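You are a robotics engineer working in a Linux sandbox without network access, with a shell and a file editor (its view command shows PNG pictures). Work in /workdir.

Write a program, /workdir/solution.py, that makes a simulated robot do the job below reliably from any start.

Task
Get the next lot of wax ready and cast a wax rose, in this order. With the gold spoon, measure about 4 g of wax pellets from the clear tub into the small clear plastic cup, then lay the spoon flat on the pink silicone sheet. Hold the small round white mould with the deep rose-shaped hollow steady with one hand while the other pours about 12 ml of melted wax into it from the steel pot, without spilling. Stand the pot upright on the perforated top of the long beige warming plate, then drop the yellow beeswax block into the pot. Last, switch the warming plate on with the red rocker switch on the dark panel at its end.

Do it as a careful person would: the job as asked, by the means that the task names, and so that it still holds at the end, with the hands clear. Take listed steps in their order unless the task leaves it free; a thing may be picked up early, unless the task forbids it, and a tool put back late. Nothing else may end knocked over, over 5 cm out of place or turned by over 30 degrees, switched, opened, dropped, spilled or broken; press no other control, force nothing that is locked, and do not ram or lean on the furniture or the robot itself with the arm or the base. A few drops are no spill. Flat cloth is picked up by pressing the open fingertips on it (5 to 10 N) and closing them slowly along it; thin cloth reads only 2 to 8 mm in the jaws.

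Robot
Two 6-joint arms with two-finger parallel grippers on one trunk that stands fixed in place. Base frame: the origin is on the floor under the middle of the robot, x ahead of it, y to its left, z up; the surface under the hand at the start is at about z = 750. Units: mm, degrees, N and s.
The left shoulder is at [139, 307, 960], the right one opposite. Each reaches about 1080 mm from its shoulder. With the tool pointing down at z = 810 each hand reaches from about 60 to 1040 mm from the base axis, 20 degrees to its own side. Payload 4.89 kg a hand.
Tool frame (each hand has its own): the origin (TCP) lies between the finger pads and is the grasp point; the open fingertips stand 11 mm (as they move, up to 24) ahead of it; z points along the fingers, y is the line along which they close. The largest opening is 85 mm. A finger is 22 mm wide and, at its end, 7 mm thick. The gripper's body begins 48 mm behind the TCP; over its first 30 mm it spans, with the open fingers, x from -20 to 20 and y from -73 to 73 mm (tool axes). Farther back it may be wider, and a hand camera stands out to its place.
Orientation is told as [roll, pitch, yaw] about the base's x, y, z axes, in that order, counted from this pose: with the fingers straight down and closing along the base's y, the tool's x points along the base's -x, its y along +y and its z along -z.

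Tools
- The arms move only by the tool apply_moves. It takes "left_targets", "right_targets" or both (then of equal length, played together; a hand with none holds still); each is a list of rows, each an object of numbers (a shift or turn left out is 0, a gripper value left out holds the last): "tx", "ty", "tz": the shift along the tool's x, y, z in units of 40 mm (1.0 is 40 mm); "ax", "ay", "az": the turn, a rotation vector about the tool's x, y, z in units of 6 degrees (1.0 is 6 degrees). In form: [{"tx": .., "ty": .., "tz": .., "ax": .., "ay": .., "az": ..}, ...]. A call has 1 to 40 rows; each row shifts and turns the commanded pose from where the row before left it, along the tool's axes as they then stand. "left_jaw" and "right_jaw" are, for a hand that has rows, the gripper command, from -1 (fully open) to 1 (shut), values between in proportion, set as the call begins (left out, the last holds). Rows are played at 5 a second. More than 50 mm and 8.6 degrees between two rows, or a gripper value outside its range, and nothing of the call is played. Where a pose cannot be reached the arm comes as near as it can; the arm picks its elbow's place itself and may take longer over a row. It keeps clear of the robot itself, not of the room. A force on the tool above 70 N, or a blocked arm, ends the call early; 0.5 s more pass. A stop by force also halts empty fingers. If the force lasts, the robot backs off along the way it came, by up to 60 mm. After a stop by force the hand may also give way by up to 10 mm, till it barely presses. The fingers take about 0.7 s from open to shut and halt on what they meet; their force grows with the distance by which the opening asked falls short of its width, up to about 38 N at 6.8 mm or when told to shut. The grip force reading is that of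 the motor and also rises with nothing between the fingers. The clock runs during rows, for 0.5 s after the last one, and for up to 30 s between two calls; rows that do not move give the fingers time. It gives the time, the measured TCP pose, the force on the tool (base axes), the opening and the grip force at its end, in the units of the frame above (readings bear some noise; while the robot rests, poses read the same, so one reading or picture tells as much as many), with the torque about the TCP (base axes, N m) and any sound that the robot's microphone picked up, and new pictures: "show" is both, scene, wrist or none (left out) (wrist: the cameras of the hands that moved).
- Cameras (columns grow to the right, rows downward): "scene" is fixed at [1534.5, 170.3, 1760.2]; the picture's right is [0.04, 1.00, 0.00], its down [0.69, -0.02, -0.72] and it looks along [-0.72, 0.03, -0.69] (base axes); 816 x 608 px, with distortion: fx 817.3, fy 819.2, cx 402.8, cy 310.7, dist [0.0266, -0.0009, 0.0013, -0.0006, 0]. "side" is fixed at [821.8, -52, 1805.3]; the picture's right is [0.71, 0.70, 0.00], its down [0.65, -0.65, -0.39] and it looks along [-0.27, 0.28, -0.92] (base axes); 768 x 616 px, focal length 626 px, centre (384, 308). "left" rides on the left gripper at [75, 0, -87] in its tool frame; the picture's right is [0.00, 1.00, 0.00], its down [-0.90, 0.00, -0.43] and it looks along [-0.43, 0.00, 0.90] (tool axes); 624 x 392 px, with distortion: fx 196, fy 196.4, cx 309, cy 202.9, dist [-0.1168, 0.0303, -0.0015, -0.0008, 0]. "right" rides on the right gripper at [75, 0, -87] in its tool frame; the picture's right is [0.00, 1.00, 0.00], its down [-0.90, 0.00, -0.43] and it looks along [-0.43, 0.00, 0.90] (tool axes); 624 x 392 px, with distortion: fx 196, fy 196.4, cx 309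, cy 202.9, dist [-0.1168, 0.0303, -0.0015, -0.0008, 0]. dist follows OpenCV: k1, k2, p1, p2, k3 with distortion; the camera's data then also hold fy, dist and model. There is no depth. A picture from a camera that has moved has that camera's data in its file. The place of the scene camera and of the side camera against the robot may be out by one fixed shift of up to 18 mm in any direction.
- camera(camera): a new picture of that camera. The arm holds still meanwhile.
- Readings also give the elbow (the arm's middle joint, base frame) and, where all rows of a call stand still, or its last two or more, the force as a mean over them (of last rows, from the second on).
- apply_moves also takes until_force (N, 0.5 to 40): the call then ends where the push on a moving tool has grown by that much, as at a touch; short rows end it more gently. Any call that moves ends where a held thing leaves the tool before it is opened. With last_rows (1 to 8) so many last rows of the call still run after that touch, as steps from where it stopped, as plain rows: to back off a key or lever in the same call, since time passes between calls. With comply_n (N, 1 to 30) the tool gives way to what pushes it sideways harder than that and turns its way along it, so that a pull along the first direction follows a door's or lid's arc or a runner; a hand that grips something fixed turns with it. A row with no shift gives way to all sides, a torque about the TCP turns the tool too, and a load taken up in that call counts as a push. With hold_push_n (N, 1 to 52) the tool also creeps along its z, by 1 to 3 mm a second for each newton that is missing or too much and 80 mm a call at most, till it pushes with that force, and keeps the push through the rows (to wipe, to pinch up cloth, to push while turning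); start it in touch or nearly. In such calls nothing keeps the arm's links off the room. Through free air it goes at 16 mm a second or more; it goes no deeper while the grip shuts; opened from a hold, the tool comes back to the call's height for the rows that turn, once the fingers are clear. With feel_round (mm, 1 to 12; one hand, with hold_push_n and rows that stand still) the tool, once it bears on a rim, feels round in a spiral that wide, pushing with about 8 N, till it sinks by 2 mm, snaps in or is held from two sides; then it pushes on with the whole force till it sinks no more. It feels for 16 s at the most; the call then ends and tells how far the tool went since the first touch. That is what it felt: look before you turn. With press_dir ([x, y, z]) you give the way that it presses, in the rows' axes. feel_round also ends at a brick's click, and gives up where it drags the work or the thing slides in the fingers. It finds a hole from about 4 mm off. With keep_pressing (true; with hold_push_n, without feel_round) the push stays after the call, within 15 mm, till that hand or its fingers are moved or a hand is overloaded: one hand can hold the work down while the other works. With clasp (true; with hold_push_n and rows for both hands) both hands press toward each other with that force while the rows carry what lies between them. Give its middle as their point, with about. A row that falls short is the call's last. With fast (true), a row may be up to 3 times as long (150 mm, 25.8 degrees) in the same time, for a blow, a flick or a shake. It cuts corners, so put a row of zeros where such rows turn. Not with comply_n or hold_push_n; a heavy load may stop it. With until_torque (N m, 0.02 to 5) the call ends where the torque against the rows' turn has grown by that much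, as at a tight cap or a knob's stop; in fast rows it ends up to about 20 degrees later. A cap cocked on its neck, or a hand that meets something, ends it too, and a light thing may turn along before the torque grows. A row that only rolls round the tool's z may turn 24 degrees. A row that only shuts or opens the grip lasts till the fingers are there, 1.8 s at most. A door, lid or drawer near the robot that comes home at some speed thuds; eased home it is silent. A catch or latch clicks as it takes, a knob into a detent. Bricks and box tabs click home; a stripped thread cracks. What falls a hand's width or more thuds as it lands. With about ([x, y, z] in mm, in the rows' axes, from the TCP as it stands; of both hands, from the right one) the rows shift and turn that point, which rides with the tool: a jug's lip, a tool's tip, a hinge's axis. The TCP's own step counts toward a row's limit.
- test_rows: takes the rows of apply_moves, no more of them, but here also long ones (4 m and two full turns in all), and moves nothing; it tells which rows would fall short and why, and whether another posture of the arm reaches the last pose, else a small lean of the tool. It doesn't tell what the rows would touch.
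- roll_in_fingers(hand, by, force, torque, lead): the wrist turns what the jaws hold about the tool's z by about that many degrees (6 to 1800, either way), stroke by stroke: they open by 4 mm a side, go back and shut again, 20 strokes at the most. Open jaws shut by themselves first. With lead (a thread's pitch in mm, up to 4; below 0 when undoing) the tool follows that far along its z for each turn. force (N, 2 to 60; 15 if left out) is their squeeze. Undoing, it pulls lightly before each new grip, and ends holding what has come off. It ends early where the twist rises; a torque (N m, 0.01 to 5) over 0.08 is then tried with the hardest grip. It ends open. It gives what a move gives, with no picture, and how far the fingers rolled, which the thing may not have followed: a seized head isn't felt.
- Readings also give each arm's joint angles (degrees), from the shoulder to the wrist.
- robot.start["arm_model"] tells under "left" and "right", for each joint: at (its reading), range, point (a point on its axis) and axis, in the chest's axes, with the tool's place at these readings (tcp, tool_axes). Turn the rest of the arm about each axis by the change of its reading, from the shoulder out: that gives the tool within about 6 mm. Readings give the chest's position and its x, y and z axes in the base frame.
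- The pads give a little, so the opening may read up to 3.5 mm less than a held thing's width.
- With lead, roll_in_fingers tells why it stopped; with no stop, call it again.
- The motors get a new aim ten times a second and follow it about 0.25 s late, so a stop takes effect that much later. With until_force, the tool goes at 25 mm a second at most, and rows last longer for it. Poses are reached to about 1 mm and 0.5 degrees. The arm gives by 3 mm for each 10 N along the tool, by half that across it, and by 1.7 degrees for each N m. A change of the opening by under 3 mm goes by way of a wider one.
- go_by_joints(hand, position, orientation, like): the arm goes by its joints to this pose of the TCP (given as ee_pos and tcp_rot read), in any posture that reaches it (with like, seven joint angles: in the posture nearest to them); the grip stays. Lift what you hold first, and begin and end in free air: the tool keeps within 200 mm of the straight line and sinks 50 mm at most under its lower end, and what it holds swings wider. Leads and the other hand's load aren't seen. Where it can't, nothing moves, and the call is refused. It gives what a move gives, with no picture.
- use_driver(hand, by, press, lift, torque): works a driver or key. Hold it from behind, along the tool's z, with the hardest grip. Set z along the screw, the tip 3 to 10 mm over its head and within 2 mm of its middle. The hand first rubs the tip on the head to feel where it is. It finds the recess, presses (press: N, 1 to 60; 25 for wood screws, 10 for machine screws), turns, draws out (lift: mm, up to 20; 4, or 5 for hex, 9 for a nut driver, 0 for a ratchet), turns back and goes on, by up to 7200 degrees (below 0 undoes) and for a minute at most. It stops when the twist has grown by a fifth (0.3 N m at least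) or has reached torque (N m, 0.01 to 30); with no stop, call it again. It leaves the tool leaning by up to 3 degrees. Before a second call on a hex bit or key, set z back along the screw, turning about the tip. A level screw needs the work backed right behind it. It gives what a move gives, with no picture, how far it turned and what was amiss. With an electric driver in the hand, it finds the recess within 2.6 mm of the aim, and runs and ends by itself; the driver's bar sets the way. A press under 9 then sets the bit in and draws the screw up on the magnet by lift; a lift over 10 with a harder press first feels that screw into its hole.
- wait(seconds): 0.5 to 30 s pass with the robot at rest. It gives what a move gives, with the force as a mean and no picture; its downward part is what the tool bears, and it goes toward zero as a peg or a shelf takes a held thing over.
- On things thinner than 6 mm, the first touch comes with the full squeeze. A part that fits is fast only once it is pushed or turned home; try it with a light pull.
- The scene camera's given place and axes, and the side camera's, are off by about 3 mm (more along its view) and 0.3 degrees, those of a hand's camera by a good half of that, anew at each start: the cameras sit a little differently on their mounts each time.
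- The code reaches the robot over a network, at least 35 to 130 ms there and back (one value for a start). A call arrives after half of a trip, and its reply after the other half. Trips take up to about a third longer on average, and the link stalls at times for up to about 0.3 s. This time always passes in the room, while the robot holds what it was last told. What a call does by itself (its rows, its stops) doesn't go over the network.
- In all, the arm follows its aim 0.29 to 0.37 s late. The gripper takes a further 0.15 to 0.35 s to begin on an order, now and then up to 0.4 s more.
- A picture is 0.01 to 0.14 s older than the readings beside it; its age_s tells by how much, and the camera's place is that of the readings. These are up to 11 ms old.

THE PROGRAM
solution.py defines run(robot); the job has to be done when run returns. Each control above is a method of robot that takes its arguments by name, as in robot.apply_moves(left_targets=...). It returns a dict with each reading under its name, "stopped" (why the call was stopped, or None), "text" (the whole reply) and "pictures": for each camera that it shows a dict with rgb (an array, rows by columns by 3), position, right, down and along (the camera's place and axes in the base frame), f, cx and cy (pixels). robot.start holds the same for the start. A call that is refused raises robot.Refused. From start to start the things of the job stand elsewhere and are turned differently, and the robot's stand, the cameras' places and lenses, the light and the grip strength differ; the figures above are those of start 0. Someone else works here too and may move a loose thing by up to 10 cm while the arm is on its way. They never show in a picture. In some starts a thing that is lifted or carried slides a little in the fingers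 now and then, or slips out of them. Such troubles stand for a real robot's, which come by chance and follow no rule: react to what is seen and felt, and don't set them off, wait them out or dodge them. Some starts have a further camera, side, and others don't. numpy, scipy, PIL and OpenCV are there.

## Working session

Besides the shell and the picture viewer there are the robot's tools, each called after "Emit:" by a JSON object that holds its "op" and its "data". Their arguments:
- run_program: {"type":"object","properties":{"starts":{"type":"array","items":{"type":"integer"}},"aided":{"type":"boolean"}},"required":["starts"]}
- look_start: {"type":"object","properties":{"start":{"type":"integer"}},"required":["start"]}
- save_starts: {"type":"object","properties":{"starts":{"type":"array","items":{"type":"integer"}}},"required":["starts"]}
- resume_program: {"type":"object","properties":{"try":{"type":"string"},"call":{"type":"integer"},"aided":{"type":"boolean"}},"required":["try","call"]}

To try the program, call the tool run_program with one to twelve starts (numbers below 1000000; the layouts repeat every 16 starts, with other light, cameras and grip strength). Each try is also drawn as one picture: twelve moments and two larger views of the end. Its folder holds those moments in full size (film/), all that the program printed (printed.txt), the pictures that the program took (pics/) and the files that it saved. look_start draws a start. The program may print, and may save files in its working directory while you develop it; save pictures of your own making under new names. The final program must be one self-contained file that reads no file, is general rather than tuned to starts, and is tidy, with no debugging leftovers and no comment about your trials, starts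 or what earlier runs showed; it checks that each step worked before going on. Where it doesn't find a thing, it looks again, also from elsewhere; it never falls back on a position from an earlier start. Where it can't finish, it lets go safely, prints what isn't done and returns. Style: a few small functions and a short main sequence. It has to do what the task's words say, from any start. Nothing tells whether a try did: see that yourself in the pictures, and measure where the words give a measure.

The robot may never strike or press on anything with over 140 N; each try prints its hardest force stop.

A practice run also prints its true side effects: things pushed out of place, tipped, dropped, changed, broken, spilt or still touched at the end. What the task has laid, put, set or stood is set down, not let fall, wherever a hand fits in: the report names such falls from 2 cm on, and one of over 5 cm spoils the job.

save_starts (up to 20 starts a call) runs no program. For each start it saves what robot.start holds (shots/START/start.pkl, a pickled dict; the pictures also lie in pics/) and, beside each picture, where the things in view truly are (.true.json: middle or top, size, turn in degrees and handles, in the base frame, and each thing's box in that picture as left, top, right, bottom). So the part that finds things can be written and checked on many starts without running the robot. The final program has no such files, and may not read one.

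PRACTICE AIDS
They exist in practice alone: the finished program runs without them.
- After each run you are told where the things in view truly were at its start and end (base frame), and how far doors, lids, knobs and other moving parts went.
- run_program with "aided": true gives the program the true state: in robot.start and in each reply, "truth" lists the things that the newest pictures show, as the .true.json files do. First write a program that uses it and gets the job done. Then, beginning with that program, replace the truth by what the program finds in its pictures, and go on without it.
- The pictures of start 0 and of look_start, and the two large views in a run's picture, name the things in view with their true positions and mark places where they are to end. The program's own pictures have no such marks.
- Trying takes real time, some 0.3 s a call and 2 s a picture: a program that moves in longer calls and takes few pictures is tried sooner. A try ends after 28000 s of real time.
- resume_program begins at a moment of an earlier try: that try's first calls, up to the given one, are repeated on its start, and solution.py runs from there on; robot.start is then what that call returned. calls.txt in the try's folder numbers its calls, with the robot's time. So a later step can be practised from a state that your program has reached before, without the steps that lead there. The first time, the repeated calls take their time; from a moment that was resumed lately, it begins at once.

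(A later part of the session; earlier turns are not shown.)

View /workdir/dev/endcheck2.png

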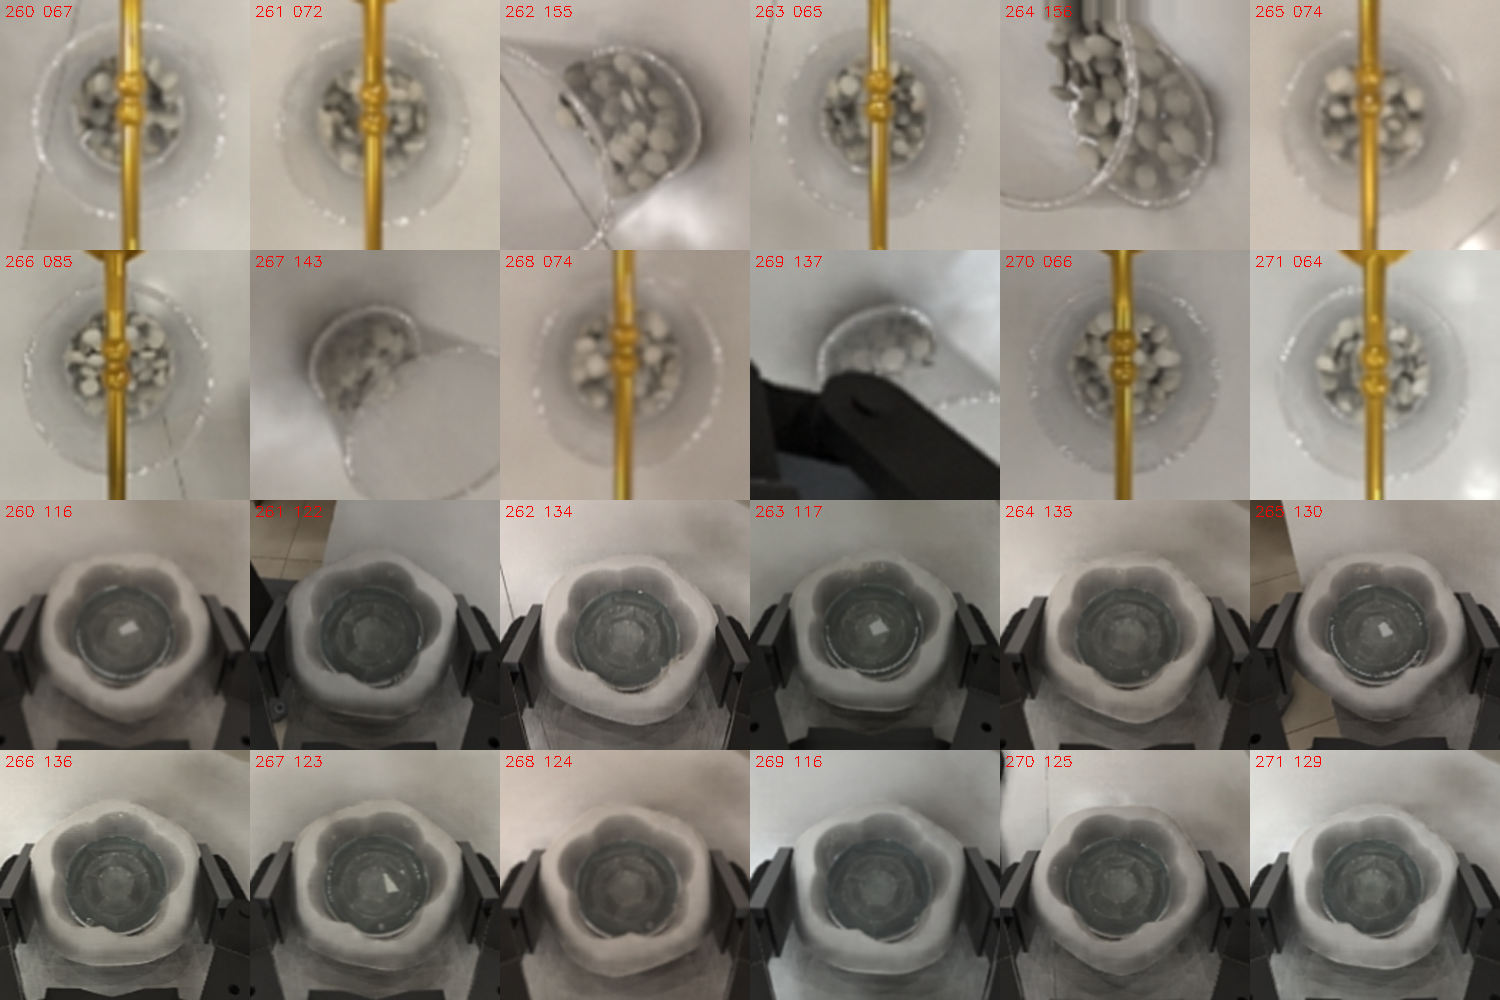

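View /workdir/dev/ends2.png

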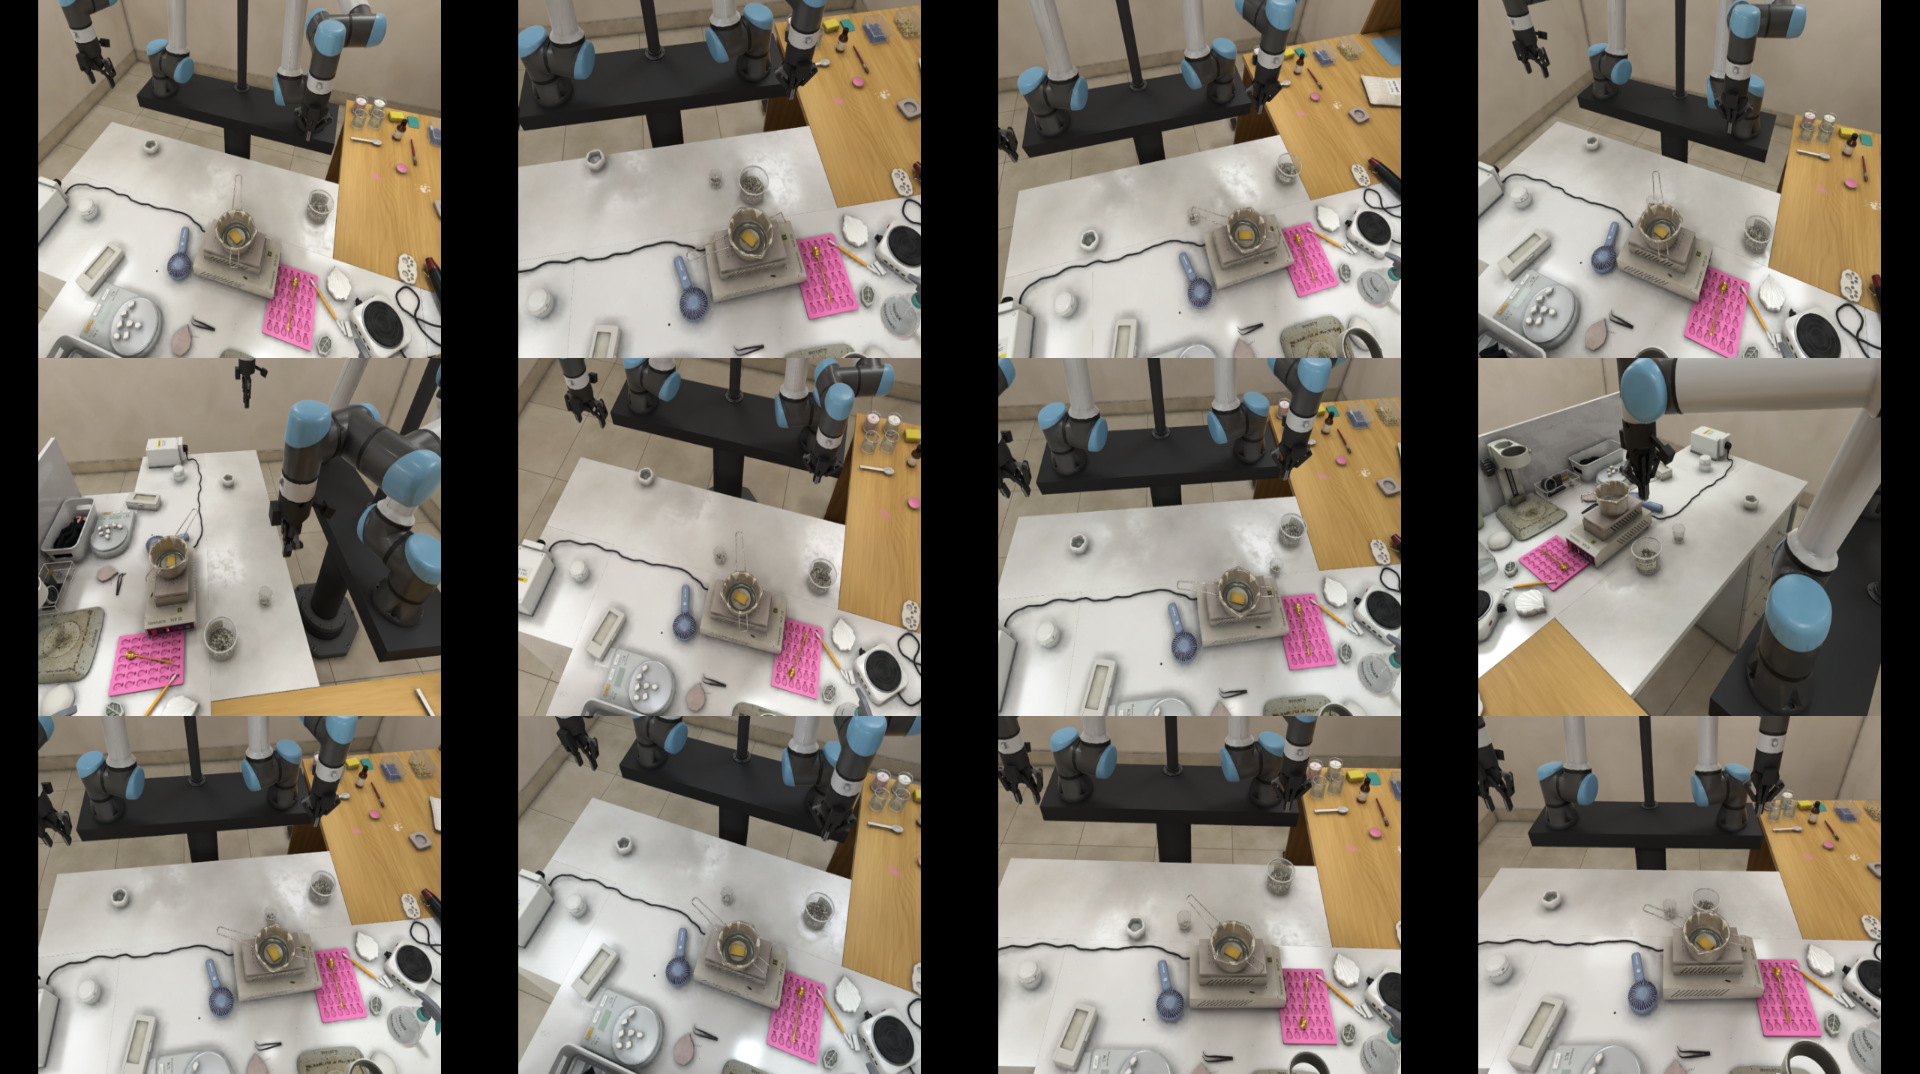

